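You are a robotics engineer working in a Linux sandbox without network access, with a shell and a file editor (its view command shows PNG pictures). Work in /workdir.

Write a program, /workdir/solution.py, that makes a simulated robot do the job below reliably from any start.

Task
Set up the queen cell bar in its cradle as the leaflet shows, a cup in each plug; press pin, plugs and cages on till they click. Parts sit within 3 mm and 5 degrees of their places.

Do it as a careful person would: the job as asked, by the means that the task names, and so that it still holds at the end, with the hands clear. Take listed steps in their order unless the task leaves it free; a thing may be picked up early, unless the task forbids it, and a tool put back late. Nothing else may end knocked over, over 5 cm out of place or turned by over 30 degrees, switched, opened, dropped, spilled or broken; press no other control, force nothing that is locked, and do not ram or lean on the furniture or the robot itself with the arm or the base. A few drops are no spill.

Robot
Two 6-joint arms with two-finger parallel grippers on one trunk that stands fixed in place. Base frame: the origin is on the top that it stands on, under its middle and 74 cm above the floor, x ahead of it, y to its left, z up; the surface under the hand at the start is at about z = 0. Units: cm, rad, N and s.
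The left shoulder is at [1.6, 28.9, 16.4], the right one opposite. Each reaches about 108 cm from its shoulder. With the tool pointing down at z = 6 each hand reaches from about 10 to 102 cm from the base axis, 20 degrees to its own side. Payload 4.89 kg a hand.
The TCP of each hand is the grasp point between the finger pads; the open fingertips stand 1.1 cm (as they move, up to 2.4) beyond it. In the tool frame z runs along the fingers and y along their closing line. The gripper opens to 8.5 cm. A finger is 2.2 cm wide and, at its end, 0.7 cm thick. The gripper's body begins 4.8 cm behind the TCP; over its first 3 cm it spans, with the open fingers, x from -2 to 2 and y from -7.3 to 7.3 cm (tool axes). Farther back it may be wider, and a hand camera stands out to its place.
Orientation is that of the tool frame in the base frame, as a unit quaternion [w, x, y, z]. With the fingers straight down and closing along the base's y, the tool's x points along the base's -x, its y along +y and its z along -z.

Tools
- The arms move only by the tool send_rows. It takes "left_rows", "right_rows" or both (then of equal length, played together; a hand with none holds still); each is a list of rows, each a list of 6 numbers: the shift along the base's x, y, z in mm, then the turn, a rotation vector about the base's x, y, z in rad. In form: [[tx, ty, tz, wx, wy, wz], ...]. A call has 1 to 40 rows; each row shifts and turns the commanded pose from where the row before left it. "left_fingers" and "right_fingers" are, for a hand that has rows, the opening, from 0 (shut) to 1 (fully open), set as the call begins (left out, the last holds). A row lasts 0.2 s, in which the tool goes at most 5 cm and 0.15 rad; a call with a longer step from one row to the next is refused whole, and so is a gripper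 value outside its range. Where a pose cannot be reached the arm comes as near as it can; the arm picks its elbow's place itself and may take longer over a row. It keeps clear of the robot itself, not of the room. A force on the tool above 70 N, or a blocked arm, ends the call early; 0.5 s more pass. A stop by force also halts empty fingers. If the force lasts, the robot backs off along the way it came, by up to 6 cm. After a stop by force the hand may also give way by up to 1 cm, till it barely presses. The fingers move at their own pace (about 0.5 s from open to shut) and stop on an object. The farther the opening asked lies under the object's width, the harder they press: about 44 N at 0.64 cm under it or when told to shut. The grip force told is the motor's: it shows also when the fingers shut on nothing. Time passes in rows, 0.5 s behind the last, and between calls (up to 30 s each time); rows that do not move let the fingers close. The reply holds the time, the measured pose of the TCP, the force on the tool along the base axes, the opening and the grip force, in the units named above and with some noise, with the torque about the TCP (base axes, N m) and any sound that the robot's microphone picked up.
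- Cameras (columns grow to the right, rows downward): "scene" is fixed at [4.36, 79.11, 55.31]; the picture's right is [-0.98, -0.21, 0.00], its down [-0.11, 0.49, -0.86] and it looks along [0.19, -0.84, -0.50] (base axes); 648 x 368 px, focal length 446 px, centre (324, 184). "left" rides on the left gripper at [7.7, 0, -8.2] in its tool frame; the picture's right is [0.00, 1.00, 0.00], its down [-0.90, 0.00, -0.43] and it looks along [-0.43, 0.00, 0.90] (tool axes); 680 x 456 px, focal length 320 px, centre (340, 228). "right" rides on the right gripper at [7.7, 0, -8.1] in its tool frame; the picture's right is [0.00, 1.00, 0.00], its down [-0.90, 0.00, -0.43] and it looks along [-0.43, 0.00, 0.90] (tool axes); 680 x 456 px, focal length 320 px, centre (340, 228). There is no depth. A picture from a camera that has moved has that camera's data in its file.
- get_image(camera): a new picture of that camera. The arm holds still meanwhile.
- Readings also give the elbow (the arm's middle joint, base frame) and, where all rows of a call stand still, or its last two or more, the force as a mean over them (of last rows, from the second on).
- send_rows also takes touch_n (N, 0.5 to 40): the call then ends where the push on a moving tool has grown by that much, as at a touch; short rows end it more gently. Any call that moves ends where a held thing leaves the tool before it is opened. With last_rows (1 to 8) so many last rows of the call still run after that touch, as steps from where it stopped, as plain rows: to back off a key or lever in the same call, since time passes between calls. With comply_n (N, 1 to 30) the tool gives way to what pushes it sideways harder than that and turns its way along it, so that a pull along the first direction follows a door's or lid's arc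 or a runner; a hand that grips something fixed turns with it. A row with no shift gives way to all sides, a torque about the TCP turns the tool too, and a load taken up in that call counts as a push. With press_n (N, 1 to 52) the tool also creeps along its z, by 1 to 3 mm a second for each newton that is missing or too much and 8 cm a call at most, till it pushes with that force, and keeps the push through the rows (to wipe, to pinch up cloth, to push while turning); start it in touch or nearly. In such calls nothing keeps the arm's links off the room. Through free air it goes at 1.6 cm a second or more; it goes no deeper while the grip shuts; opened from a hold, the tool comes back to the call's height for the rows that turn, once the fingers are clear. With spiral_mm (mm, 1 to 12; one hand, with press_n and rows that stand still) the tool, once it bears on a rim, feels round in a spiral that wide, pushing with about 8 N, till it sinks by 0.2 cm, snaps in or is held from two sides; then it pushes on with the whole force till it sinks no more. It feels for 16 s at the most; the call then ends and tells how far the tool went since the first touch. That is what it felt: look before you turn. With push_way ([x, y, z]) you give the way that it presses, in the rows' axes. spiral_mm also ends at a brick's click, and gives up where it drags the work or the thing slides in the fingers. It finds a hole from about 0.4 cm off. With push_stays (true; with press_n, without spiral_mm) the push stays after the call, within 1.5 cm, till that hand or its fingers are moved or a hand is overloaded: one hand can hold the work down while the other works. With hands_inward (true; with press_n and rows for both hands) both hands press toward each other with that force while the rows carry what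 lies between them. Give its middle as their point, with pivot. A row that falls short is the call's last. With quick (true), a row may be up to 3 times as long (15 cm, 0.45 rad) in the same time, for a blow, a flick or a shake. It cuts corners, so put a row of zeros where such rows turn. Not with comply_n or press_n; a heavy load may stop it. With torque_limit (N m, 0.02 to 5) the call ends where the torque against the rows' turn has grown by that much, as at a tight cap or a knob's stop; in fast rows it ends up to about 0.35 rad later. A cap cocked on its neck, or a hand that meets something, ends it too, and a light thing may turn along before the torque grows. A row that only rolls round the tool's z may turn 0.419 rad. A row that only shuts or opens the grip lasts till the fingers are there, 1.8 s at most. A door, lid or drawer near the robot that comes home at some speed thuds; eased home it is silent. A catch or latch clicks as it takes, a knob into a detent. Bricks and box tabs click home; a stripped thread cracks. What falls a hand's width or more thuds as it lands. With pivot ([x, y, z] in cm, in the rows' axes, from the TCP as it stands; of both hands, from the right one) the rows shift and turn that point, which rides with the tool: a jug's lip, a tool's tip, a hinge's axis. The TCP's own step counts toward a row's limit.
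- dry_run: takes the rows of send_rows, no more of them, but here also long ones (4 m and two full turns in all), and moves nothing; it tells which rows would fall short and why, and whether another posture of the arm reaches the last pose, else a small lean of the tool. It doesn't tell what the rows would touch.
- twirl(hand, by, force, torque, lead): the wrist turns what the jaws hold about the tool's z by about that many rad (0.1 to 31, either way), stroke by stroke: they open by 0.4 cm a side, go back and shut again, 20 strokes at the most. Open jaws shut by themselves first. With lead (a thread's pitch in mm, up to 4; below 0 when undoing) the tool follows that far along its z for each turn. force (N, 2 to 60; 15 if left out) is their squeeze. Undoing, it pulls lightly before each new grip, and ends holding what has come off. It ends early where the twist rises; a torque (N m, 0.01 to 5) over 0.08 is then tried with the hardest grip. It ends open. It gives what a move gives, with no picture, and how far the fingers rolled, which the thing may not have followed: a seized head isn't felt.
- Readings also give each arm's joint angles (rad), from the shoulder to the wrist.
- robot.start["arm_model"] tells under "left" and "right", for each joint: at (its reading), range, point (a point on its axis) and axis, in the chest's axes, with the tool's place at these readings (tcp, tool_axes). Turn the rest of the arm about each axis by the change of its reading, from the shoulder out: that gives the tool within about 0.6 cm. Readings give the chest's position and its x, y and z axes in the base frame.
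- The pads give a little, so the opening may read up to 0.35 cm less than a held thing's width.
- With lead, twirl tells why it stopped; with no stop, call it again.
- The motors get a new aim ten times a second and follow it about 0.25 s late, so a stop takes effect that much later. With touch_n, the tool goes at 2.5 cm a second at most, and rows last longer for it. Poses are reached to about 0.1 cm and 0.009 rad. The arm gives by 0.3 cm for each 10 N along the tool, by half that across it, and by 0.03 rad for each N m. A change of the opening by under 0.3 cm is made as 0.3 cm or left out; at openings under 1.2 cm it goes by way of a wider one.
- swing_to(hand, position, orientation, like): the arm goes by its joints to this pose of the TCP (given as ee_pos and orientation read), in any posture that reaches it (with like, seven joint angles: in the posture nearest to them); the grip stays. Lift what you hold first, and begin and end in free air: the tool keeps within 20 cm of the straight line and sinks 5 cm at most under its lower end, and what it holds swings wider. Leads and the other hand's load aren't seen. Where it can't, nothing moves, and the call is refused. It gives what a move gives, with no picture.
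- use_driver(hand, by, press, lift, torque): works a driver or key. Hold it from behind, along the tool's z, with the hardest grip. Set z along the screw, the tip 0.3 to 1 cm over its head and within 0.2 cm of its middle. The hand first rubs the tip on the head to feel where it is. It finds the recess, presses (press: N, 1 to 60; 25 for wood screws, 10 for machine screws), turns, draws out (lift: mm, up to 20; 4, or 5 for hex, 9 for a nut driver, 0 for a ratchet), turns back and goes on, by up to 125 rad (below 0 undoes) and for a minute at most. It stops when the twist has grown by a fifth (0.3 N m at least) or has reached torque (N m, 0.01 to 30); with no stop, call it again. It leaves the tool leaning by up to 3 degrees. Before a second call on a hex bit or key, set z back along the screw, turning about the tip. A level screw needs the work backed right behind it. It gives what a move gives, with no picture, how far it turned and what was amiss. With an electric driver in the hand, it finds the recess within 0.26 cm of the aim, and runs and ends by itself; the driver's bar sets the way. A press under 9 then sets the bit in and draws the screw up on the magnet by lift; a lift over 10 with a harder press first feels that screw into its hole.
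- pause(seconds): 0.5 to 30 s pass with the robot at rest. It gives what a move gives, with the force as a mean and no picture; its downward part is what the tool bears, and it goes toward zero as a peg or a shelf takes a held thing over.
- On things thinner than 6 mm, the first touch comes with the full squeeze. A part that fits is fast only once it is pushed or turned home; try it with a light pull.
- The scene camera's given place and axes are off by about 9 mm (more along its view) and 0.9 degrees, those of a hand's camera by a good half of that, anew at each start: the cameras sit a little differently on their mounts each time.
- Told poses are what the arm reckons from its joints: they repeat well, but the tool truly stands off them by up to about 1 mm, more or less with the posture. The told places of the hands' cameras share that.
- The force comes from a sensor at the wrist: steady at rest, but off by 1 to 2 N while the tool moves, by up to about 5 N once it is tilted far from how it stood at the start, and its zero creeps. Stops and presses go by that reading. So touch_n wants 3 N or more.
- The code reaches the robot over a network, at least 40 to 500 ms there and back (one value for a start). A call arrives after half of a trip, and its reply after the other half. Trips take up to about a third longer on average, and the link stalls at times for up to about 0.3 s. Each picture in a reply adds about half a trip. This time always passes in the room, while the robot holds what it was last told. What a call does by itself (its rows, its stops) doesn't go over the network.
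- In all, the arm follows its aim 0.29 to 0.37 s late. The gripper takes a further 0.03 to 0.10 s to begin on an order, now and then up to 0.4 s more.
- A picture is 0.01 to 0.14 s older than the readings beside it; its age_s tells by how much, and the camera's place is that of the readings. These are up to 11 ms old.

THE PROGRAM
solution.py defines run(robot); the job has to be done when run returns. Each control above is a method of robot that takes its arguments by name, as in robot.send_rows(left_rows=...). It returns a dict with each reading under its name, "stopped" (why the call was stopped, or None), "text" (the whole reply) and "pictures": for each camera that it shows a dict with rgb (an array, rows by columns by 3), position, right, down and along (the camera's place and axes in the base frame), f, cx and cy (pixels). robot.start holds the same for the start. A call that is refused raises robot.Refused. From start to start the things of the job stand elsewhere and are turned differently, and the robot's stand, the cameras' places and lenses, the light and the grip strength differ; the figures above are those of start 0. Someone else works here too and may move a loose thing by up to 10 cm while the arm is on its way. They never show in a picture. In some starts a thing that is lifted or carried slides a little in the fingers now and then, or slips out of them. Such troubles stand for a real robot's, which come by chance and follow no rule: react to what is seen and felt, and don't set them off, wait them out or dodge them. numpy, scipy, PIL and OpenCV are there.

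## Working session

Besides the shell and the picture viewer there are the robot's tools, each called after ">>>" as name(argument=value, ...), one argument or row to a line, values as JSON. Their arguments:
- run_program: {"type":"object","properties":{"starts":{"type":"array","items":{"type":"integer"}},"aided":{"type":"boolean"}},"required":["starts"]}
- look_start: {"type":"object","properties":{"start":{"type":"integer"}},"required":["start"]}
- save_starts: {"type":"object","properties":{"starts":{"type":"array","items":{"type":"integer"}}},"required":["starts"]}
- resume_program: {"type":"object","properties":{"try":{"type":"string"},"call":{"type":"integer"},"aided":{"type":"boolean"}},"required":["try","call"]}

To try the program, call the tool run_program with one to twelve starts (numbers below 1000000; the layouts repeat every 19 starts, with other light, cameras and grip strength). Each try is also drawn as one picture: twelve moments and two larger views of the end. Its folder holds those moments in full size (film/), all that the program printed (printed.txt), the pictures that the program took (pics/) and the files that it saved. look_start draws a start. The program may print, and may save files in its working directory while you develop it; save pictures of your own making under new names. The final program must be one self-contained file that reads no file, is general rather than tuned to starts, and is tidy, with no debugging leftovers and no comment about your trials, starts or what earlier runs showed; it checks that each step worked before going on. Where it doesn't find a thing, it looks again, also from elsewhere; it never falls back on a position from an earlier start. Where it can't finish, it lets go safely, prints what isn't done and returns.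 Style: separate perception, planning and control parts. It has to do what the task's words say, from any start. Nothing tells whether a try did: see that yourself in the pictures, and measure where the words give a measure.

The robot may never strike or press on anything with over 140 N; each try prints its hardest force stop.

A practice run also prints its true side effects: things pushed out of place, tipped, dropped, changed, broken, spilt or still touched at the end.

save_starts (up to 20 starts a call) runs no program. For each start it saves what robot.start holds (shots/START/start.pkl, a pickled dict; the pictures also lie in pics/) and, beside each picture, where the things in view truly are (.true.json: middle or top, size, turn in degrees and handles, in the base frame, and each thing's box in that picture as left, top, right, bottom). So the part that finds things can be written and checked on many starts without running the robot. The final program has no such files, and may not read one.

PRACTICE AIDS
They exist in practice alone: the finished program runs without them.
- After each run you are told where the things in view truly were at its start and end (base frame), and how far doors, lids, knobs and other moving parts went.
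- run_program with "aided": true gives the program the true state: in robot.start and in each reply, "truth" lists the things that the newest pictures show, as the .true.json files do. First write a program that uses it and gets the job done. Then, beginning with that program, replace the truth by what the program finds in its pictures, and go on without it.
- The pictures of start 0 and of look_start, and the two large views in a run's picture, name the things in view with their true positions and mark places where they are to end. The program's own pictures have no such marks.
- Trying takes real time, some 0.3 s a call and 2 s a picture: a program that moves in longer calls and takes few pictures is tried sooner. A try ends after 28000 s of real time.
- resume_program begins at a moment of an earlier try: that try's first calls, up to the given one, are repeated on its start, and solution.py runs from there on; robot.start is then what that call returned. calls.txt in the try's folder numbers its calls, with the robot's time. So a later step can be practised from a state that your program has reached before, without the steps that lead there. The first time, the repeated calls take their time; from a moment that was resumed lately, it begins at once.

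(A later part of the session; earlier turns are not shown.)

```bash
cd /workdir; ls; wc -l src/*.py; cat build.py; cat src/a_head.py src/b_view.py
```

```text
__pycache__
build.py
cal0.npy
core.py
core0.py
dev.py
devlib.py
e1.py
e2.py
e3.py
ed.py
exp_bar.py
exp_close.py
exp_parts.py
exp_survey.py
fit_cradle.py
fit_cradle2.py
fit_dims.py
fit_fing.py
fit_parts.py
inject.py
lg.sh
lib0.py
lib1.py
mont.py
pics
rec.py
runs
rv.py
seg.sh
shots
sm.py
solution.py
src
src_024
start0
t1.py
t10.py
t11.py
t12.py
t13.py
t14.py
t15.py
t16.py
t17.py
t18.py
t19.py
t2.py
t20.py
t21.py
t3.py
t4.py
t5.py
t6.py
t7.py
t7b.py
t8.py
t9.py
v
   354 src/a_head.py
   209 src/b_view.py
   216 src/c_find.py
    97 src/c_locate.py
   178 src/c_stray.py
   111 src/c_world.py
    87 src/d_kin.py
   135 src/e_plan.py
   306 src/f_grasp.py
   204 src/g_ctrl.py
   353 src/h_job.py
  2250 total
import sys,glob
tail=sys.argv[1:] 
src=''.join(open(f).read() for f in sorted(glob.glob('/workdir/src/*.py')))
open('/workdir/core.py','w').write(src)
open('/workdir/solution.py','w').write(src+''.join('\n\n'+open(t).read() for t in tail))
"""Sets up the queen cell bar: bar into the cradle, then pin, plugs, cups and cages.

Lengths are in cm, angles in rad, forces in N.  The file has five parts:
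shapes (what the things and the hand look like), perception (pictures to
poses), planning (grasps and paths that touch nothing), control (the arms)
and the job itself.
"""
import contextlib
import functools
import itertools
from dataclasses import dataclass

import cv2
import numpy as np
from scipy.spatial import ConvexHull, cKDTree
from scipy.spatial.transform import Rotation

# =============================================================================
# Shapes
# =============================================================================

UP = np.array([0.0, 0.0, 1.0])
TOOL_DOWN = np.diag([-1.0, 1.0, -1.0])
UPRIGHT, LYING, INVERTED = 1, 0, -1
LOCKED = 1e-4  # the spread of a fit's parameter that is not to change


def turn(vector):
    return Rotation.from_rotvec(vector).as_matrix()


def unit(vector):
    return vector / (np.linalg.norm(vector, axis=-1, keepdims=True) + 1e-12)


def wrap(angle):
    return (angle + np.pi) % (2 * np.pi) - np.pi


def heading(yaw):
    return np.array([np.cos(yaw), np.sin(yaw), 0.0])


def tool_axes(yaw, tilt=0.0, roll=0.0):
    """Tool orientation; a positive tilt raises the camera's side of the hand."""
    return Rotation.from_euler("ZYX", [yaw, tilt, roll]).as_matrix() @ TOOL_DOWN


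def tool_angles(axes):
    return Rotation.from_matrix(axes @ TOOL_DOWN).as_euler("ZYX")


@dataclass(eq=False)
class Pose:
    p: np.ndarray
    R: np.ndarray

    def __matmul__(self, other):
        return Pose(self.p + self.R @ other.p, self.R @ other.R)

    def inverse(self):
        return Pose(-self.R.T @ self.p, self.R.T)

    def apply(self, points):
        return points @ self.R.T + self.p

    def shifted(self, shift):
        return Pose(self.p + shift, self.R)

    def is_near(self, other, distance, angle):
        return np.linalg.norm(self.p - other.p) < distance and np.sum(self.R * other.R) > 1 + 2 * np.cos(angle)

    @property
    def axis(self):
        return self.R[:, 2]

    @property
    def yaw(self):
        return np.arctan2(self.R[1, 0], self.R[0, 0])


def level_pose(x, y, z, yaw=0.0):
    return Pose(np.array([x, y, z], float), turn(UP * yaw))


def axis_pose(foot, axis):
    """Pose of a round part from the middle of its foot and its axis."""
    z = unit(np.asarray(axis, float))
    y = unit(np.cross(UP, z)) if abs(z[2]) < 0.999 else unit(np.cross(z, [1.0, 0.0, 0.0]))
    return Pose(np.asarray(foot, float), np.column_stack([np.cross(y, z), y, z]))


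def stacked(poses):
    return np.array([pose.p for pose in poses]), np.array([pose.R for pose in poses])


def circle(x, radius, z, count):
    """Points and tangents of a level circle."""
    a = (np.arange(count) + 0.5) * 2 * np.pi / count
    c, s = np.cos(a), np.sin(a)
    return np.column_stack([x + radius * c, radius * s, np.full(count, z)]), np.column_stack([-s, c, 0 * c])


def segment(a, b, pitch):
    """Points and tangents of a straight edge, without its ends."""
    a, b = np.array(a, float), np.array(b, float)
    count = int(np.linalg.norm(b - a) / pitch) + 1
    t = 0.05 + 0.9 * (np.arange(count)[:, None] + 0.5) / count
    return a + t * (b - a), np.tile(unit(b - a), (count, 1))


def corners(box):
    return np.array(list(itertools.product(*zip(*box))), float)


class Shape:
    """A union of boxes (two corners) and upright cylinders (x, radius, from z, to z), with round edges (x, radius, z)."""

    def __init__(self, name, boxes=(), cylinders=(), rings=(), pitch=0.25):
        self.name, self.boxes, self.cylinders, self.pitch = name, boxes, cylinders, pitch
        self.solids = [corners(box) for box in boxes]
        self.solids += [np.vstack([circle(x, r, z, 24)[0] for z in ends]) for x, r, *ends in cylinders]
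        self.rims = [segment(a, b, pitch) for box in boxes
                     for a, b in itertools.combinations(corners(box), 2) if np.sum(a != b) == 1]
        self.rims += [circle(x, r, z, max(12, int(2 * np.pi * r / pitch))) for x, r, z in rings]
        self.cloud = self.surface_points()

    def surface_points(self, pitch=0.35):
        def steps(a, b):
            return np.linspace(a, b, int((b - a) / pitch) + 2)

        points = []
        for lo, hi in self.boxes:
            grid = np.stack(np.meshgrid(*map(steps, lo, hi)), axis=-1).reshape(-1, 3)
            points.append(grid[((grid == hi) | (grid == lo)).any(1)])
        for x, r, *ends in self.cylinders:
            rings = [(r, z) for z in steps(*ends)] + [(q, z) for q in steps(0, r)[:-1] for z in ends]
            points += [circle(x, q, z, int(2 * np.pi * q / pitch) + 2)[0] for q, z in rings]
        return np.vstack(points)

    def hides(self, points, eye):
        """Which points, in the shape's frame, the shape hides from the eye."""
        rays = eye - points
        rays[np.abs(rays) < 1e-9] = 1e-9
        hidden = np.zeros(len(points), bool)
        for lo, hi in self.boxes:
            a, b = (np.add(lo, 0.01) - points) / rays, (np.subtract(hi, 0.01) - points) / rays
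            hidden |= np.minimum(a, b).max(1).clip(0) < np.maximum(a, b).min(1)
        square = (rays[:, :2] ** 2).sum(1)
        for x, r, bottom, top in self.cylinders:
            offset = points[:, :2] - (x, 0)
            middle = -(offset * rays[:, :2]).sum(1) / square
            half = np.sqrt((middle ** 2 - ((offset ** 2).sum(1) - (r - 0.01) ** 2) / square).clip(0))
            a, b = (bottom - 0.001 - points[:, 2]) / rays[:, 2], (top - 0.002 - points[:, 2]) / rays[:, 2]
            enter, leave = np.maximum(np.minimum(a, b), middle - half), np.minimum(np.maximum(a, b), middle + half)
            hidden |= enter.clip(0.002) < leave
        return hidden

    def edges(self, eye):
        """Points and tangents of the edges and outlines that the eye can see."""
        lines = list(self.rims)
        for x, r, bottom, top in self.cylinders:
            bearing = np.arctan2(eye[1], eye[0] - x)
            spread = np.arccos(min(1, r / (np.hypot(eye[0] - x, eye[1]) + 1e-9)))
            for side in (bearing - spread, bearing + spread):
                foot = r * heading(side) + (x, 0, 0)
                lines.append(segment(foot + bottom * UP, foot + top * UP, self.pitch))
        points, tangents = (np.vstack(column) for column in zip(*lines))
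        seen = ~self.hides(points, eye)
        return points[seen], tangents[seen]


class RoundPart(Shape):
    """A small part, round about z, which runs from its foot to its top.

    profile: radius and z of its corners.  mouth: the same for its opening.
    band: from which z to which the fingers take it.  floor: the lowest z for
    a fingertip while it goes home.  home: its foot's height over the bar's
    underside when seated.  hover: how far over that it is clear of all.
    squeeze: how far under its width the fingers are set.  press: the force
    that seats it.  stances: how it can rest on the table, the usual way first.
    short: how far over home the fingers leave it, to be pressed on from above.
    """

    def __init__(self, name, colour, profile, mouth, band, floor, home, hover, squeeze, press, clicks, stances, short=0.0):
        self.radius, self.length = max(r for r, _ in profile), profile[-1][1]
        cylinders = [(0, min(a[0], b[0]), a[1], b[1]) for a, b in zip(profile, profile[1:]) if b[1] > a[1]]
        super().__init__(name, cylinders=cylinders, rings=[(0, *ring) for ring in profile + mouth],
                         pitch=0.18 * self.radius)
        self.colour, self.band, self.floor, self.home, self.hover = colour, band, floor, home, hover
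        self.squeeze, self.press, self.clicks, self.stances, self.short = squeeze, press, clicks, stances, short
        self.width = 2 * max(r for r, z in profile if z == band[1])
        self.middle = UP * self.length / 2
        self.is_slender = profile[0][0] < 0.5
        self.spheres = np.array([(0, 0, z, 1.15 * self.radius) for z in np.linspace(
            0.6 * self.radius, self.length - 0.6 * self.radius, round(self.length / self.radius))])

    def resting(self, stance, x, y, yaw=0.0, level=0.0):
        """Its pose on a level surface, given its middle and, if it lies, the way to its top."""
        axis = heading(yaw) if stance == LYING else stance * UP
        height = self.radius if stance == LYING else self.length / 2
        return axis_pose(np.array([x, y, level + height]) - axis * self.length / 2, axis)


class Bar(Shape):
    """The cell bar: x along it, z up from its underside."""

    RINGS = (-9.5, -3.5, 3.5, 9.5)
    TIPPING = {LYING: np.radians(46), INVERTED: np.radians(126)}  # rolls from which it falls on toward upright

    def __init__(self):
        super().__init__("bar", boxes=[((-14.5, -1.25, 0), (14.5, 1.25, 1.0))],
                         cylinders=[(x, 1.25, 1.0, 1.8) for x in self.RINGS],
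                         rings=[(x, *ring) for x in self.RINGS for ring in ((1.25, 1.0), (1.25, 1.8), (0.82, 1.8))]
                         + [(0, 0.3, 1.0)], pitch=0.4)
        self.colour, self.width, self.squeeze, self.press, self.clicks = "cream", 2.5, 0.7, 12, False
        self.floor, self.home, self.hover, self.stances, self.short = 0.15, 0.0, 3.0, (UPRIGHT,), 0.0
        self.middle, self.radius, self.length, self.is_slender = 0.5 * UP, 1.25, 1.8, False
        self.spheres = np.array([(x, y, 0.9, 1.0) for x in np.linspace(-13.7, 13.7, 24) for y in (-0.4, 0.4)])

    def rolled(self, roll, x, y, yaw):
        """Its pose when it touches the table rolled about its length, given its middle."""
        axes = turn(UP * yaw) @ turn((roll, 0, 0))
        return Pose((x, y, -(self.cloud @ axes[2]).min()) - axes @ self.middle * (1, 1, 0), axes)

    def resting(self, stance, x, y, yaw=0.0):
        return self.rolled((1 - stance) * np.pi / 2, x, y, yaw)


class Leaflet:
    """The standing leaflet: x along its lower edge, y toward its reader."""

    def __init__(self):
        profile = np.array([(9.65, 0), (-3.9, 26.5), (-9.65, 0)])
        self.solids = [np.array([(x, y, z) for x in (-21, 21) for y, z in profile])]
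        shares = np.linspace(0, 1, 40)[:, None]
        slopes = np.vstack([foot + shares * (profile[1] - foot) for foot in profile[::2]])
        ends = np.vstack([np.linspace(a, b, 20) for a, b in zip(slopes[:40], slopes[40:])])
        self.cloud = np.array([(x, *point) for x in np.linspace(-21, 21, 56) for point in slopes]
                              + [(x, *point) for x in (-21, 21) for point in ends])
        self.faces = ConvexHull(self.solids[0]).equations

    def hides(self, points, eye):
        """Which points lie behind the leaflet or are lost against its print."""
        slopes = (points - eye) @ self.faces[:, :3].T + 1e-9
        cuts = (1.2 - self.faces[:, 3] - self.faces[:, :3] @ eye) / slopes
        return np.where(slopes < 0, cuts, 0).max(1) < np.where(slopes > 0, cuts, np.inf).min(1)


def cradle_boxes():
    boxes = [((-16.96, -3.78, 0.25), (16.96, 3.78, 1.0)), ((-14.54, -0.99, 1.0), (14.54, 0.99, 2.6))]
    for end in (1, -1):
        spans = [((14.54, -2.16), (15.95, 2.16)), ((12.62, 1.3), (14.54, 2.16)), ((12.62, -2.16), (14.54, -1.3))]
        for (x0, y0), (x1, y1) in spans:
            boxes.append(((min(end * x0, end * x1), y0, 1.0), (max(end * x0, end * x1), y1, 3.43)))
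    return boxes


LEAFLET = Leaflet()
CRADLE = Shape("cradle", boxes=cradle_boxes(), pitch=0.6)
RAIL_TOP = 2.6
BAR = Bar()
PIN = RoundPart("pin", "blue", [(0.18, 0), (0.29, 0.12), (0.29, 0.8), (0.79, 0.8), (0.79, 1.9), (0.68, 2.0)], [],
                band=(0.8, 1.9), floor=0.45, home=0.2, hover=3.0, squeeze=1.58, press=17, clicks=True,
                stances=(LYING, INVERTED), short=0.45)
PLUG = RoundPart("plug", "cream", [(0.8, 0), (0.8, 0.7), (1.05, 0.7), (1.05, 1.55), (0.8, 1.55), (0.8, 2.2)],
                 [(0.5, 2.2)], band=(0.7, 1.55), floor=0.9, home=1.1, hover=3.0, squeeze=0.8, press=25, clicks=True,
                 stances=(UPRIGHT, LYING, INVERTED))
CUP = RoundPart("cup", "brown", [(0.36, 0), (0.47, 0.12), (0.47, 0.62), (0.59, 0.62), (0.59, 1.7)], [(0.43, 1.7)],
                band=(0.62, 1.7), floor=0.8, home=2.7, hover=3.0, squeeze=0.25, press=6, clicks=False,
                stances=(UPRIGHT, LYING, INVERTED))
CAGE = RoundPart("cage", "orange", [(1.5, 0), (1.5, 1.38), (1.43, 1.38), (1.43, 6.5), (1.43, 7.22)], [(1.3, 0)],
                 band=(1.38, 7.22), floor=3.6, home=1.0, hover=5.5, squeeze=0.7, press=25, clicks=True,
                 stances=(LYING, UPRIGHT, INVERTED))


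@dataclass(eq=False)
class Thing:
    shape: Shape
    pose: Pose
    detail: float = 0.0  # pixels per cm in the picture that the pose is from

    @property
    def stance(self):
        return int(np.sign(self.pose.axis[2])) if abs(self.pose.axis[2]) > 0.7 else LYING

    @property
    def is_usual(self):
        return self.stance == self.shape.stances[0]

    @property
    def middle(self):
        return self.pose.apply(self.shape.middle)

    @property
    def cloud(self):
        return self.pose.apply(self.shape.cloud)

    @property
    def spheres(self):
        return np.column_stack([self.pose.apply(self.shape.spheres[:, :3]), self.shape.spheres[:, 3]])

    @property
    def flipped(self):
        return Thing(self.shape, axis_pose(self.pose.apply(2 * self.shape.middle), -self.pose.axis), self.detail)

    def overlaps(self, other):
        a, b = self.spheres[:, None], other.spheres
        return (np.linalg.norm(a[..., :3] - b[:, :3], axis=2) < 0.65 * (a[..., 3] + b[:, 3])).any()


def fingertip(opening):
    """How far the fingertips stand beyond the TCP; the fingers swing on parallel links."""
    return np.sqrt(5.7 ** 2 - (0.5 * opening - 0.65) ** 2) - 3.32


PAD_HALF_WIDTH = 1.1
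FULL_OPENING = 8.5
CAMERA_MOUNT = Pose(np.array([7.7, 0.0, -8.1]), Rotation.from_euler("zyx", [np.pi / 2, -0.445, 0]).as_matrix())


def hand_spheres(opening):
    """Rows of x, y, z, radius in the tool frame: (the two pads, the rest of the hand)."""
    tip, gap = fingertip(opening), opening / 2
    pads, rest = [], []
    for side in (1, -1):
        pads += [(x, side * (gap + y), tip, 0.0) for x in (-1.1, 0, 1.1) for y in (0, 0.72)]
        pads += [(x, side * (gap + 0.36), tip - z, 0.37) for x in (-0.75, 0, 0.75) for z in (0.37, 1, 1.7, 2.5, 3.3)]
        pads += [(x, side * (gap + y), tip - z, 0.55) for x in (-0.3, 0.3) for y, z in ((0.7, 1.5), (0.9, 2.4), (1, 3.3))]
        joint, knuckle = np.array([gap + 1.5, tip - 4.8]), np.array([5.8, -7.4])
        for y, z in np.linspace(joint, knuckle, 4):
            rest += [(x, side * y, z, 1.5) for x in (-0.5, 0.5)]
        rest += [(0, side * 2.6, -6.9, 2.2), (0, side * 4.2, -9.2, 2.2)]
    rest += [(0, 0, -6.9, 2.2), (0, 0, -10.6, 4.0), (0, 0, -13.0, 4.2)]
    rest += [(8.4, 0, -9.6, 2.3), (5.3, 0, -11.3, 1.6), (-4.0, 0, -9.4, 1.9), (-4.0, 0, -11.6, 1.9)]
    return np.array(pads), np.array(rest)


def finger_solids(opening):
    """Corners, in the tool frame, of convex solids that cover the fingers and their links."""
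    tip, gap = fingertip(opening), opening / 2
    solids = []
    for side in ((1, 1, 1), (1, -1, 1)):
        pad = corners(((-1.15, gap, tip - 3.8), (1.15, gap + 0.75, tip)))
        back = corners(((-0.9, gap + 0.3, tip - 5.6), (0.9, gap + 2.0, tip - 2.6)))
        joint = corners(((-1.0, gap + 0.6, tip - 5.8), (1.0, gap + 2.3, tip - 4.1)))
        knuckle = corners(((-1.0, 4.8, -8.2), (1.0, 7.0, -6.6)))
        link = corners(((-2.0, 0.6, -8.2), (2.0, 2.4, -7.0)))
        solids += [np.vstack(parts) * side for parts in ((pad,), (pad[::2], back, pad[1::2] * (0.7, 1, 1) + (0, 0.3, -0.6)),
                                                         (joint, knuckle), (joint, link))]
    return solids


BALL = unit(np.array([v for v in itertools.product((-1, 0, 1), repeat=3) if any(v)], float)) * 1.1


# =============================================================================
# Perception
# =============================================================================

class Camera:
    """What is learnt about a hand camera: how it sits, how high its arm truly stands, its colours."""

    def __init__(self):
        self.correction = Pose(np.zeros(3), np.eye(3))
        self.lift = np.zeros(3)
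        self.table_tone = None


class View:
    """One picture, with its pixels sorted by colour."""

    def __init__(self, picture, camera, tool, opening, robot_spheres):
        axes = np.column_stack([picture["right"], picture["down"], picture["along"]])
        self.told = Pose(np.array(picture["position"], float), Rotation.from_matrix(axes).as_matrix())
        self.camera, self.tool, self.opening, self.robot_spheres = camera, tool, opening, robot_spheres
        self.focal, self.centre = picture["f"], np.array([picture["cx"], picture["cy"]]) - 0.5
        rgb = np.asarray(picture["rgb"], np.float32)
        self.size = rgb.shape[:2]
        self.lab = cv2.cvtColor(cv2.GaussianBlur(rgb, (0, 0), 0.6) / 255, cv2.COLOR_RGB2Lab) * np.float32([1, 1.5, 1])
        self.colours = self.sort_colours(cv2.GaussianBlur(rgb, (0, 0), 0.8))
        self.robot_mask = None, None

    def sort_colours(self, rgb):
        """Colours are told by their ratios, measured against the table's."""
        log = np.log(rgb + 8)
        ratios = log[..., [0, 2]] - log[..., [1]]
        if self.camera.table_tone is None:
            lit = ratios[rgb[..., 1] > 0.8 * np.median(rgb[..., 1])]
            self.camera.table_tone = np.median(lit[lit[:, 0] < np.percentile(lit[:, 0], 10) + 0.08], axis=0)
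        red, blue = np.moveaxis(ratios - self.camera.table_tone, 2, 0)
        self.blueness = blue
        table = (red < 0.15) & (np.abs(blue) < 0.27)
        light = rgb[..., 1] / (np.median(rgb[..., 1][table]) if table.any() else 100)
        orange = (blue < -0.55) & (red > 0.55)
        brown = (red + 0.5 * blue > 0.36) & (red > 0.38) & ~orange
        plain = ~table & ~orange & ~brown & (blue < 0.27)
        cream = plain & ((light > 0.85) | (light > 0.45) & (blue < -0.1))
        return {"table": table, "blue": blue >= 0.27, "orange": orange, "brown": brown,
                "cream": cream, "dark": plain & ~cream}

    @property
    def blocked(self):
        """Pixels that the fingers or the arms may cover."""
        if self.robot_mask[0] is not self.camera.correction:
            self.robot_mask = self.camera.correction, self.draw_robot()
        return self.robot_mask[1]

    def draw_robot(self):
        mask = np.zeros(self.size, np.uint8)
        for solid in finger_solids(self.opening):
            self.fill(mask, self.tool.apply(solid))
        mask = cv2.dilate(mask, np.ones((9, 9), np.uint8))
        local = self.pose.inverse().apply(self.robot_spheres[:, :3])
        for centre, depth, radius in zip(self.robot_spheres[:, :3], local[:, 2], self.robot_spheres[:, 3]):
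            if depth > radius + 1:
                self.fill(mask, centre + radius * BALL)
        return mask > 0

    @property
    def pose(self):
        return (self.told @ self.camera.correction).shifted(self.camera.lift)

    def project(self, points, pose=None):
        pose = pose or self.pose
        local = (points - pose.p) @ pose.R
        return self.focal * local[..., :2] / local[..., 2:].clip(0.3) + self.centre

    def on_level(self, pixels, z):
        """Where the rays of these pixels meet the level z."""
        flat = (np.asarray(pixels, float) - self.centre) / self.focal
        pose = self.pose
        rays = np.concatenate([flat, np.ones(flat.shape[:-1] + (1,))], axis=-1) @ pose.R.T
        return pose.p + rays * (z - pose.p[2]) / np.minimum(rays[..., 2:], -1e-3)

    def scale_at(self, point):
        """Pixels per cm."""
        return self.focal / max(1.0, (point - self.pose.p) @ self.pose.axis)

    def detail_at(self, point):
        """Pixels per cm of table top, foreshortening included."""
        return self.scale_at(point) * unit(self.pose.p - point)[2]

    def inside(self, pixels, margin=2):
        return ((pixels > margin) & (pixels < np.array(self.size[::-1]) - 1 - margin)).all(-1)

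    def read(self, mask, pixels, *layers):
        columns, rows = np.moveaxis(np.clip(np.rint(pixels), 0, np.array(self.size[::-1]) - 1).astype(int), -1, 0)
        return mask[(*layers, rows, columns)]

    def shows(self, points, others=()):
        """Which points are in the picture, with neither the robot nor the other things before them."""
        pixels = self.project(points)
        return self.inside(pixels) & ~self.read(self.blocked, pixels) & ~self.is_behind(points, others)

    def is_behind(self, points, others):
        behind = np.zeros(points.shape[:-1], bool)
        for other in others:
            back = other.pose.inverse()
            behind |= other.shape.hides(back.apply(points), back.apply(self.pose.p))
        return behind

    def edge_maps(self):
        """For eight bearings of an edge's normal: how clear an edge of that bearing passes near each pixel."""
        right, down = (cv2.Sobel(self.lab, cv2.CV_32F, *order) / 8 for order in ((1, 0), (0, 1)))
        slopes = [np.linalg.norm(right * np.cos(a) + down * np.sin(a), axis=2) for a in np.arange(8) * np.pi / 8]
        clear = [((slopes[i] - 1.5 * slopes[i - 4] - 0.5) / 3).clip(0, 1).astype(np.float32) for i in range(8)]
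        return np.array([cv2.GaussianBlur(cv2.dilate(layer, np.ones((3, 3))), (0, 0), 1.2) for layer in clear])

    def fill(self, mask, solid):
        """Paints a convex solid, given by its corners, into a mask."""
        pose = self.pose
        depth = (solid - pose.p) @ pose.axis - 1.0
        front, back = solid[depth > 0], solid[depth <= 0]
        if not len(front):
            return
        near, far = depth[depth > 0, None, None], depth[None, depth <= 0, None]
        cut = (front[:, None] + (back[None] - front[:, None]) * near / (near - far)).reshape(-1, 3)
        hull = cv2.convexHull(np.rint(8 * self.project(np.vstack([front, cut]))).astype(np.int32))
        cv2.fillConvexPoly(mask, hull, 1, shift=3)

    def silhouette(self, things, grown=0):
        mask = np.zeros(self.size, np.uint8)
        for thing in things:
            for solid in thing.shape.solids:
                self.fill(mask, thing.pose.apply(solid))
        return cv2.dilate(mask, np.ones((2 * grown + 1,) * 2, np.uint8)) > 0

    def sample(self, pixels):
        grid = pixels.reshape(len(pixels), -1, 2).astype(np.float32)
        values = cv2.remap(self.lab, grid, None, cv2.INTER_LINEAR, borderMode=cv2.BORDER_REPLICATE)
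        return values.reshape(pixels.shape[:-1] + (3,))


def perpendicular(directions):
    return unit(directions)[..., ::-1] * (-1, 1)


class EdgeMatch:
    """The edges of a thing's model, each paired with the nearest strong edge in a picture."""

    def __init__(self, view, thing, reach, blocked, others=(), shift=0.0):
        self.view = view
        points, tangents = thing.shape.edges(thing.pose.inverse().apply(view.pose.p))
        pixels = view.project(thing.pose.apply(points))
        normals = perpendicular(view.project(thing.pose.apply(points + 0.01 * tangents)) - pixels)
        pixels = pixels + shift
        self.expected = len(points)
        seen = view.inside(pixels, 3) & ~view.read(blocked, pixels) & ~view.is_behind(thing.pose.apply(points), others)
        self.points, self.normals, pixels = points[seen], normals[seen], pixels[seen]
        self.offsets, self.strength = self.search(pixels, reach) if seen.any() else (np.zeros(0), np.zeros(0))
        self.found = pixels + self.offsets[:, None] * self.normals
        self.weights = (self.strength / 5).clip(0, 1) * (self.strength > 1.2)

    def search(self, pixels, reach):
        steps = np.arange(-reach - 1, reach + 1.01, 0.5)
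        across = pixels[:, None] + steps[:, None] * self.normals[:, None]
        along = perpendicular(self.normals)[:, None]
        profile = sum(self.view.sample(across + k * along) for k in (-1, 0, 1)) / 3
        slope = np.linalg.norm(profile[:, 2:] - profile[:, :-2], axis=2)
        before, here, after = slope[:, :-2], slope[:, 1:-1], slope[:, 2:]
        merit = np.sqrt(here) * ((here >= before) & (here >= after)) * np.exp(-(steps[2:-2] / reach) ** 2)
        best = np.arange(len(pixels)), merit.argmax(1)
        between = 0.25 * (before - after)[best] / np.minimum((before - 2 * here + after)[best], -1e-6)
        return steps[2:-2][best[1]] + between.clip(-0.5, 0.5), here[best] * (merit[best] > 0)

    def errors(self, pose, camera_pose=None):
        pixels = self.view.project(pose.apply(self.points), camera_pose)
        return ((pixels - self.found) * self.normals).sum(1) * self.weights

    @property
    def support(self):
        """For each edge point, from 0 to 1, how well the picture bears it out."""
        return self.weights * np.exp(-(self.offsets / 1.2) ** 2)


def improve(errors, x, prior, spread, scale):
    """One Gauss-Newton step in which errors well over the scale count little."""
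    base = errors(x)
    slopes = np.column_stack([(errors(x + step) - base) / 1e-4 for step in 1e-4 * np.eye(len(x))])
    step = np.zeros(len(x))
    for _ in range(8):
        weighted = slopes.T / (1 + ((base + slopes @ step) / scale) ** 2)
        step = -np.linalg.solve(weighted @ slopes + np.diag(spread ** -2.0), weighted @ base + (x - prior) / spread ** 2)
    return x + step


def refine(views, shape, pose_of, start, spread, reaches, blocked=None, others=()):
    """Moves a model, by the parameters of pose_of, till its edges lie on the pictures' edges."""
    x = np.array(start, float)
    blocked = blocked or [view.blocked for view in views]
    for reach in reaches:
        matches = [EdgeMatch(view, Thing(shape, pose_of(x)), reach, mask, others) for view, mask in zip(views, blocked)]

        def errors(y):
            pose = pose_of(y)
            return np.concatenate([match.errors(pose) for match in matches])

        x = improve(errors, x, start, np.array(spread, float), max(0.5, reach / 3))
    return x, [EdgeMatch(view, Thing(shape, pose_of(x)), 2, mask, others) for view, mask in zip(views, blocked)]
```

```bash
cd /workdir; cat src/c_find.py src/c_locate.py
```

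```text
def disc(size):
    return cv2.getStructuringElement(cv2.MORPH_ELLIPSE, (int(size) // 2 * 2 + 1,) * 2)


def opened(mask, size):
    return cv2.morphologyEx(mask.astype(np.uint8), cv2.MORPH_OPEN, disc(size)) > 0


def closed(mask, size):
    return cv2.morphologyEx(mask.astype(np.uint8), cv2.MORPH_CLOSE, disc(size)) > 0


def grown(mask, size):
    return cv2.dilate(mask.astype(np.uint8), disc(size)) > 0


class TableMap:
    """A grid over the table top, for gathering what several pictures show of it."""

    PITCH = 0.4
    POINTS = np.stack(np.meshgrid(np.arange(-14, 90, PITCH), np.arange(-90, 90, PITCH), [0.0], indexing="ij"), -1)[:, :, 0]

    @classmethod
    def share(cls, views, masks, z=0.0):
        """For each cell, in what share of the views that see it the mask is set."""
        hits, seen = 0, 0
        for view, mask in zip(views, masks):
            pixels = view.project(cls.POINTS + z * UP)
            shown = view.inside(pixels) & ~view.read(view.blocked, pixels)
            hits, seen = hits + (shown & view.read(mask, pixels)), seen + shown
        return hits / np.maximum(seen, 1)

    @classmethod
    def oblongs(cls, evidence, length, width, yaws, allowed=True):
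        """Yields the merit and pose of oblongs that are full of evidence with none round them, best first."""
        steps = cls.PITCH * np.arange(-(half := int(np.hypot(length, width) / 2 / cls.PITCH) + 6), half + 1)
        merits = []
        for yaw in yaws:
            along = np.abs(steps[:, None] * np.cos(yaw) + steps * np.sin(yaw)) - length / 2
            across = np.abs(steps * np.cos(yaw) - steps[:, None] * np.sin(yaw)) - width / 2
            out = np.maximum(along, across)
            inner, border = (out < 0) & (out > -2), (out > 0) & (out < 1.6)
            kernel = inner / inner.sum() - border / border.sum()
            merits.append(cv2.filter2D(evidence.astype(np.float32), -1, kernel, borderType=cv2.BORDER_REPLICATE))
        merit, turned = np.where(allowed, np.max(merits, axis=0), -1), np.argmax(merits, axis=0)
        while True:
            cell = np.unravel_index(merit.argmax(), merit.shape)
            yield merit[cell], level_pose(*cls.POINTS[cell], yaws[turned[cell]])
            merit[np.linalg.norm(cls.POINTS - cls.POINTS[cell], axis=2) < 3] = -1


def find_cradle(views):
    brown = TableMap.share(views, [view.colours["brown"] for view in views], 1.2)
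    merit, pose = next(TableMap.oblongs(brown, 34.5, 8, np.radians(np.arange(0, 180, 2))))
    return pose if merit > 0.5 else None


def best_shift(view, thing, mask, reach):
    """The shift in pixels that lays a thing's silhouette best on a mask."""
    model = view.silhouette([thing])[reach:-reach, reach:-reach].astype(np.float32)
    evidence = np.where(view.blocked, 0, np.where(mask, 1, -1)).astype(np.float32)
    column, row = cv2.minMaxLoc(cv2.matchTemplate(evidence, model, cv2.TM_CCORR))[3]
    return np.array([column, row]) - reach


def calibrate(views, cradle):
    """Finds from several views of the cradle how their camera sits, and where the cradle is.

    Each view may also stand off a little by itself, as the arm's told poses do.
    Returns the cradle's pose and the share of its edges that the pictures bear out.
    """
    camera = views[0].camera
    spread = np.r_[3, 3, 0.1, 0.02, [0.6] * 3, [0.012] * 3, [0.01] * 3 * len(views)]
    x = prior = np.r_[cradle.p[:2], cradle.yaw, np.zeros(len(spread) - 3)]

    def unpack(y):
        return level_pose(y[0], y[1], 0, y[2]), y[3] * UP, Pose(y[4:7], turn(y[7:10])), y[10:].reshape(-1, 3)

    def errors(y):
        pose, lift, correction, offsets = unpack(y)
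        return np.concatenate([match.errors(pose, (match.view.told @ correction).shifted(lift + offset))
                               for match, offset in zip(matches, offsets)])

    pose, camera.lift, camera.correction, offsets = unpack(x)
    for reach, scale, by_colour in [(7, 30, True), (6, 3, True), (5, 1.5, True), (4, 1, False)] + [(2.5, 0.5, False)] * 3:
        matches = []
        for view, offset in zip(views, offsets):
            thing = Thing(CRADLE, pose.shifted(-offset))
            shift = best_shift(view, thing, view.colours["brown"], 50) if by_colour else 0.0
            matches.append(EdgeMatch(view, thing, reach, view.blocked, shift=shift))
        x = improve(errors, x, prior, spread, scale)
        pose, camera.lift, camera.correction, offsets = unpack(x)
    return pose, np.concatenate([match.support for match in matches]).mean()


def find_leaflet(views):
    free = TableMap.share(views, [view.colours["table"] for view in views]) > 0
    x, y, _ = np.moveaxis(TableMap.POINTS, 2, 0)
    merit, pose = next(TableMap.oblongs(~free, 42, 19.3, np.radians(np.arange(66, 115, 1.5)),
                                        (x > 45) & (x < 75) & (np.abs(y) < 42)))
    return Thing(LEAFLET, pose) if merit > 0.3 else None


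DIRECTIONS = np.array([heading(a)[:2] for a in np.arange(24) * np.pi / 12])


def part_masks(view, shape):
    """Yields masks in which such a part may stand out, ever stricter so as to part it from neighbours."""
    colours, blue = view.colours, view.blueness
    if shape is PIN:
        yield colours["blue"]
        yield blue > 0.18
    elif shape is PLUG:
        for limit in (-1, -0.22, -0.18, -0.14):
            yield opened(colours["cream"] & (blue > limit), 3)
    elif shape is CUP:
        yield ~colours["table"] & ~opened(colours["cream"], 3) & ~colours["blue"] | colours["brown"]
        yield closed(colours["brown"], 5)
    else:
        yield opened(closed(~colours["table"], 5), 5)
        for limit in (-0.3, -0.42, -0.55, -0.75):
            yield opened(closed(~colours["table"] & (blue < limit), 7), 5)


def patches(view, shape, mask, ignored):
    """Yields the pixels of each whole patch of the mask that has this part's size and colour."""
    count, labels, stats, centres = cv2.connectedComponentsWithStats((mask & ~ignored).astype(np.uint8))
    for i in range(1, count):
        left, top, width, height, area = stats[i]
        scale = view.scale_at(view.on_level(centres[i], shape.radius))
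        if scale < 4.5 or not 1.4 * shape.radius ** 2 < area / scale ** 2 < 4.5 * shape.radius * shape.length:
            continue
        if not view.inside(np.array([(left, top), (left + width, top + height)]), 3).all():
            continue
        window = np.s_[top - 4:top + height + 4, left - 4:left + width + 4]
        patch = labels[window] == i
        ring = grown(patch, 9) & ~grown(patch, 5)
        least_share = {CAGE: 0.08, CUP: 0.15}.get(shape, 0.5)
        if (view.colours[shape.colour][window][patch].mean() > least_share
                and view.colours["table"][window][ring].mean() > 0.4
                and not view.blocked[window][grown(patch, 3)].any()):
            yield np.argwhere(patch)[:, ::-1] + (left - 4, top - 4)


def outline_guesses(view, shape, pixels):
    """The resting poses whose outlines are most like the patch's, as (misfit in cm, stance, x, y, yaw)."""
    reach = (pixels @ DIRECTIONS.T).max(0)
    centre = 2 * (reach @ DIRECTIONS) / len(DIRECTIONS)
    hull = np.vstack(shape.solids)
    guesses = {}
    for stance in shape.stances:
        height = shape.resting(stance, 0, 0).apply(shape.middle)[2]
        first = view.on_level(centre, height)
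        scale = view.scale_at(first)
        for yaw in np.arange(36) * np.pi / 18 if stance == LYING else [0.0]:
            gaps = reach - (view.project(shape.resting(stance, *first[:2], yaw).apply(hull)) @ DIRECTIONS.T).max(0)
            shift = 2 * (gaps @ DIRECTIONS) / len(DIRECTIONS)
            gaps = gaps - DIRECTIONS @ shift
            misfit = np.sqrt(np.mean((gaps - np.clip(gaps.mean(), -1, 1)) ** 2)) / scale
            guesses.setdefault(stance, []).append((misfit, stance, *view.on_level(centre + shift, height)[:2], yaw))
    best = [min(options) for options in guesses.values()]
    lying = min(guesses[LYING])
    return best + [min(guess for guess in guesses[LYING] if abs(wrap(guess[4] - lying[4])) > 2.6)]


def lattice_contrast(view, thing):
    """Above zero if a cage's plain band lies at the end where this pose has it."""
    eye = thing.pose.inverse().apply(view.pose.p)
    around = np.arctan2(eye[1], eye[0]) + np.linspace(-0.75, 0.75, 21)
    ring = 1.45 * np.array([heading(a) for a in around])
    roughness = []
    for heights in (np.linspace(0.55, 1.05, 5), CAGE.length - np.linspace(0.55, 1.05, 5)):
        values = view.sample(view.project(thing.pose.apply(ring + heights[:, None, None] * UP)))
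        roughness.append(np.linalg.norm(values[:, 4:] + values[:, :-4] - 2 * values[:, 2:-2], axis=2).mean())
    return np.log((roughness[1] + 0.5) / (roughness[0] + 0.5))


def fit_resting(view, shape, stance, x, y, yaw, blocked, reaches=(3, 2, 2)):
    """A round part resting near this place, and the match of its edges."""
    def pose_of(v):
        return shape.resting(stance, *v)

    v, (match,) = refine([view], shape, pose_of, [x, y, yaw], [0.5, 0.5, 0.3], reaches, [blocked])
    return Thing(shape, pose_of(v), view.detail_at(pose_of(v).p)), match


def explain(view, shape, pixels, ignored):
    """The resting part that best explains a patch, or None."""
    guesses = outline_guesses(view, shape, pixels)
    scale = view.scale_at(np.r_[guesses[0][2:4], shape.radius])
    allowed = 0.05 * shape.radius + 0.02 * shape.length + 0.5 / scale
    best, best_merit = None, -0.2
    for misfit, stance, x, y, yaw in guesses:
        if misfit > allowed:
            continue
        thing, match = fit_resting(view, shape, stance, x, y, yaw, ignored)
        usual = stance == shape.stances[0]
        merit = (match.support - 0.4).sum() / len(shape.rims[0][0]) / 4 - misfit / allowed + usual * (0.2 + 4 / scale) + 0.2
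        if shape is CAGE and stance == LYING:
            merit += lattice_contrast(view, thing)
        if len(match.points) > (0.7 if usual else 0.8) * match.expected and match.support.mean() > 0.4 and merit > best_merit:
            best, best_merit = thing, merit
    return best


def find_parts(view, ignored):
    """The round parts that lie free on the table in one picture."""
    found, taken = [], np.zeros(view.size, bool)
    for shape in (CAGE, PIN, PLUG, CUP):
        for mask in part_masks(view, shape):
            for pixels in patches(view, shape, mask, ignored):
                thing = view.read(taken, pixels).mean() < 0.5 and explain(view, shape, pixels, ignored)
                if thing:
                    found.append(thing)
                    taken |= view.silhouette([thing], 1)
    return found


@dataclass(eq=False)
class Sighting:
    """A thing fitted to pictures, with how far it moved from the guess and the matches of its edges."""

    thing: Thing
    offset: np.ndarray
    matches: list

    @property
    def support(self):
        """From 0 to 1, how well its edges agree with the pictures."""
        support = np.concatenate([match.support for match in self.matches])
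        return support.sum() / (len(support) + 0.05 * self.matches[0].expected)

    @property
    def evidence(self):
        """Like the support, but growing with the edges explained, so that it tells a round part's ends apart."""
        shape = self.thing.shape
        gains = [(match.support - 0.45).sum() / len(shape.rims[0][0])
                 + (lattice_contrast(match.view, self.thing) if shape is CAGE else 0) for match in self.matches]
        return np.mean(gains)

    def is_in(self, seat):
        """Whether no part of it stands clearly higher than it does in its seat."""
        rise = self.thing.cloud[:, 2].max() - Thing(self.thing.shape, seat).cloud[:, 2].max()
        return rise < 0.35 and np.linalg.norm(self.thing.pose.p - seat.p) < 0.6


def locate(view, thing, frame, spread, starts, blocked, doubt=0.0):
    """Fits a thing that may have shifted along, and turned about, the axes of a frame.

    spread tells how freely it moves in each of the six ways; the search begins at the best of the starts.
    """
    local = frame.inverse() @ thing.pose

    def pose_of(x):
        return frame @ Pose(x[:3], turn(x[3:])) @ local

    def promise(x):
        match = EdgeMatch(view, Thing(thing.shape, pose_of(x)), 4, blocked)
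        return (match.weights * np.exp(-(match.offsets / 3) ** 2)).sum() / (len(match.points) + 10)

    def merit(sighting):
        moved = np.linalg.norm(sighting.offset * (1, 1, 1, 2, 2, 2))
        return sighting.support - 0.04 * moved - doubt * min(1.0, moved / 0.5)

    sightings = []
    for start in [np.zeros(6)] + sorted(np.array(starts, float), key=promise)[-5:]:
        x, matches = refine([view], thing.shape, pose_of, start, spread, (4, 3, 2, 2), [blocked])
        sightings.append(Sighting(Thing(thing.shape, pose_of(x), view.detail_at(thing.middle)), x, matches))
    return max(sightings, key=merit)


def offsets(x=(0,), y=(0,), z=(0,), roll=(0,), pitch=(0,), yaw=(0,)):
    return list(itertools.product(x, y, z, roll, pitch, yaw))


def locate_resting(view, thing, blocked):
    """A thing that rests at about its known place."""
    steps = (-0.5, -0.25, 0, 0.25, 0.5)
    turns = LOCKED if thing.shape is not BAR and thing.stance != LYING else 0.2
    return locate(view, thing, level_pose(*thing.middle), [0.5, 0.5, LOCKED, LOCKED, LOCKED, turns],
                  offsets(x=steps, y=steps), blocked)


def locate_held(view, thing):
    """A thing between the pads: it can only have slid along them or turned about their closing line.

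    One picture shows a slide in one direction only.  It is taken to be downward, unless that is along the line of sight.
    """
    centre, closing = view.tool.apply(UP * (fingertip(view.opening) - 0.6)), view.tool.R[:, 1]
    across, down = unit(np.cross(closing, centre - view.pose.p)), unit(closing * closing[2] - UP)
    way = down if abs(down @ across) > 0.45 else across
    pads = Pose(centre, np.column_stack([way, closing, np.cross(way, closing)]))
    pitches = (-0.06, 0, 0.06) if thing.shape is BAR else (-0.3, -0.15, 0, 0.15, 0.3)
    return locate(view, thing, pads, [0.1, 0.02, LOCKED, 0.002, 0.05, 0.002],
                  offsets(x=np.linspace(-1.2, 1.2, 17), pitch=pitches), np.zeros(view.size, bool), doubt=0.2)


def locate_seated(view, thing, blocked):
    """A round part in its seat, or perched on it."""
    return locate(view, thing, thing.pose, [0.015, 0.015, 0.2, 0.01, 0.01, LOCKED], offsets(z=np.arange(0.2, 1.1, 0.2)), blocked)


def locate_freely(views, thing, others):
    """A thing fitted in all six ways to several pictures."""
    shape = thing.shape
    frame = Pose(thing.middle, thing.pose.R)

    def pose_of(x):
        return frame @ Pose(x[:3], turn(x[3:])) @ Pose(-shape.middle, np.eye(3))

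    spread = [0.3] * 4 + ([0.04, 0.04] if shape is BAR else [0.3, LOCKED])
    x, matches = refine(views, shape, pose_of, np.zeros(6), spread, (5, 4, 3, 2, 2), None, others)
    return Sighting(Thing(shape, pose_of(x), max(view.detail_at(thing.middle) for view in views)), x, matches)
```

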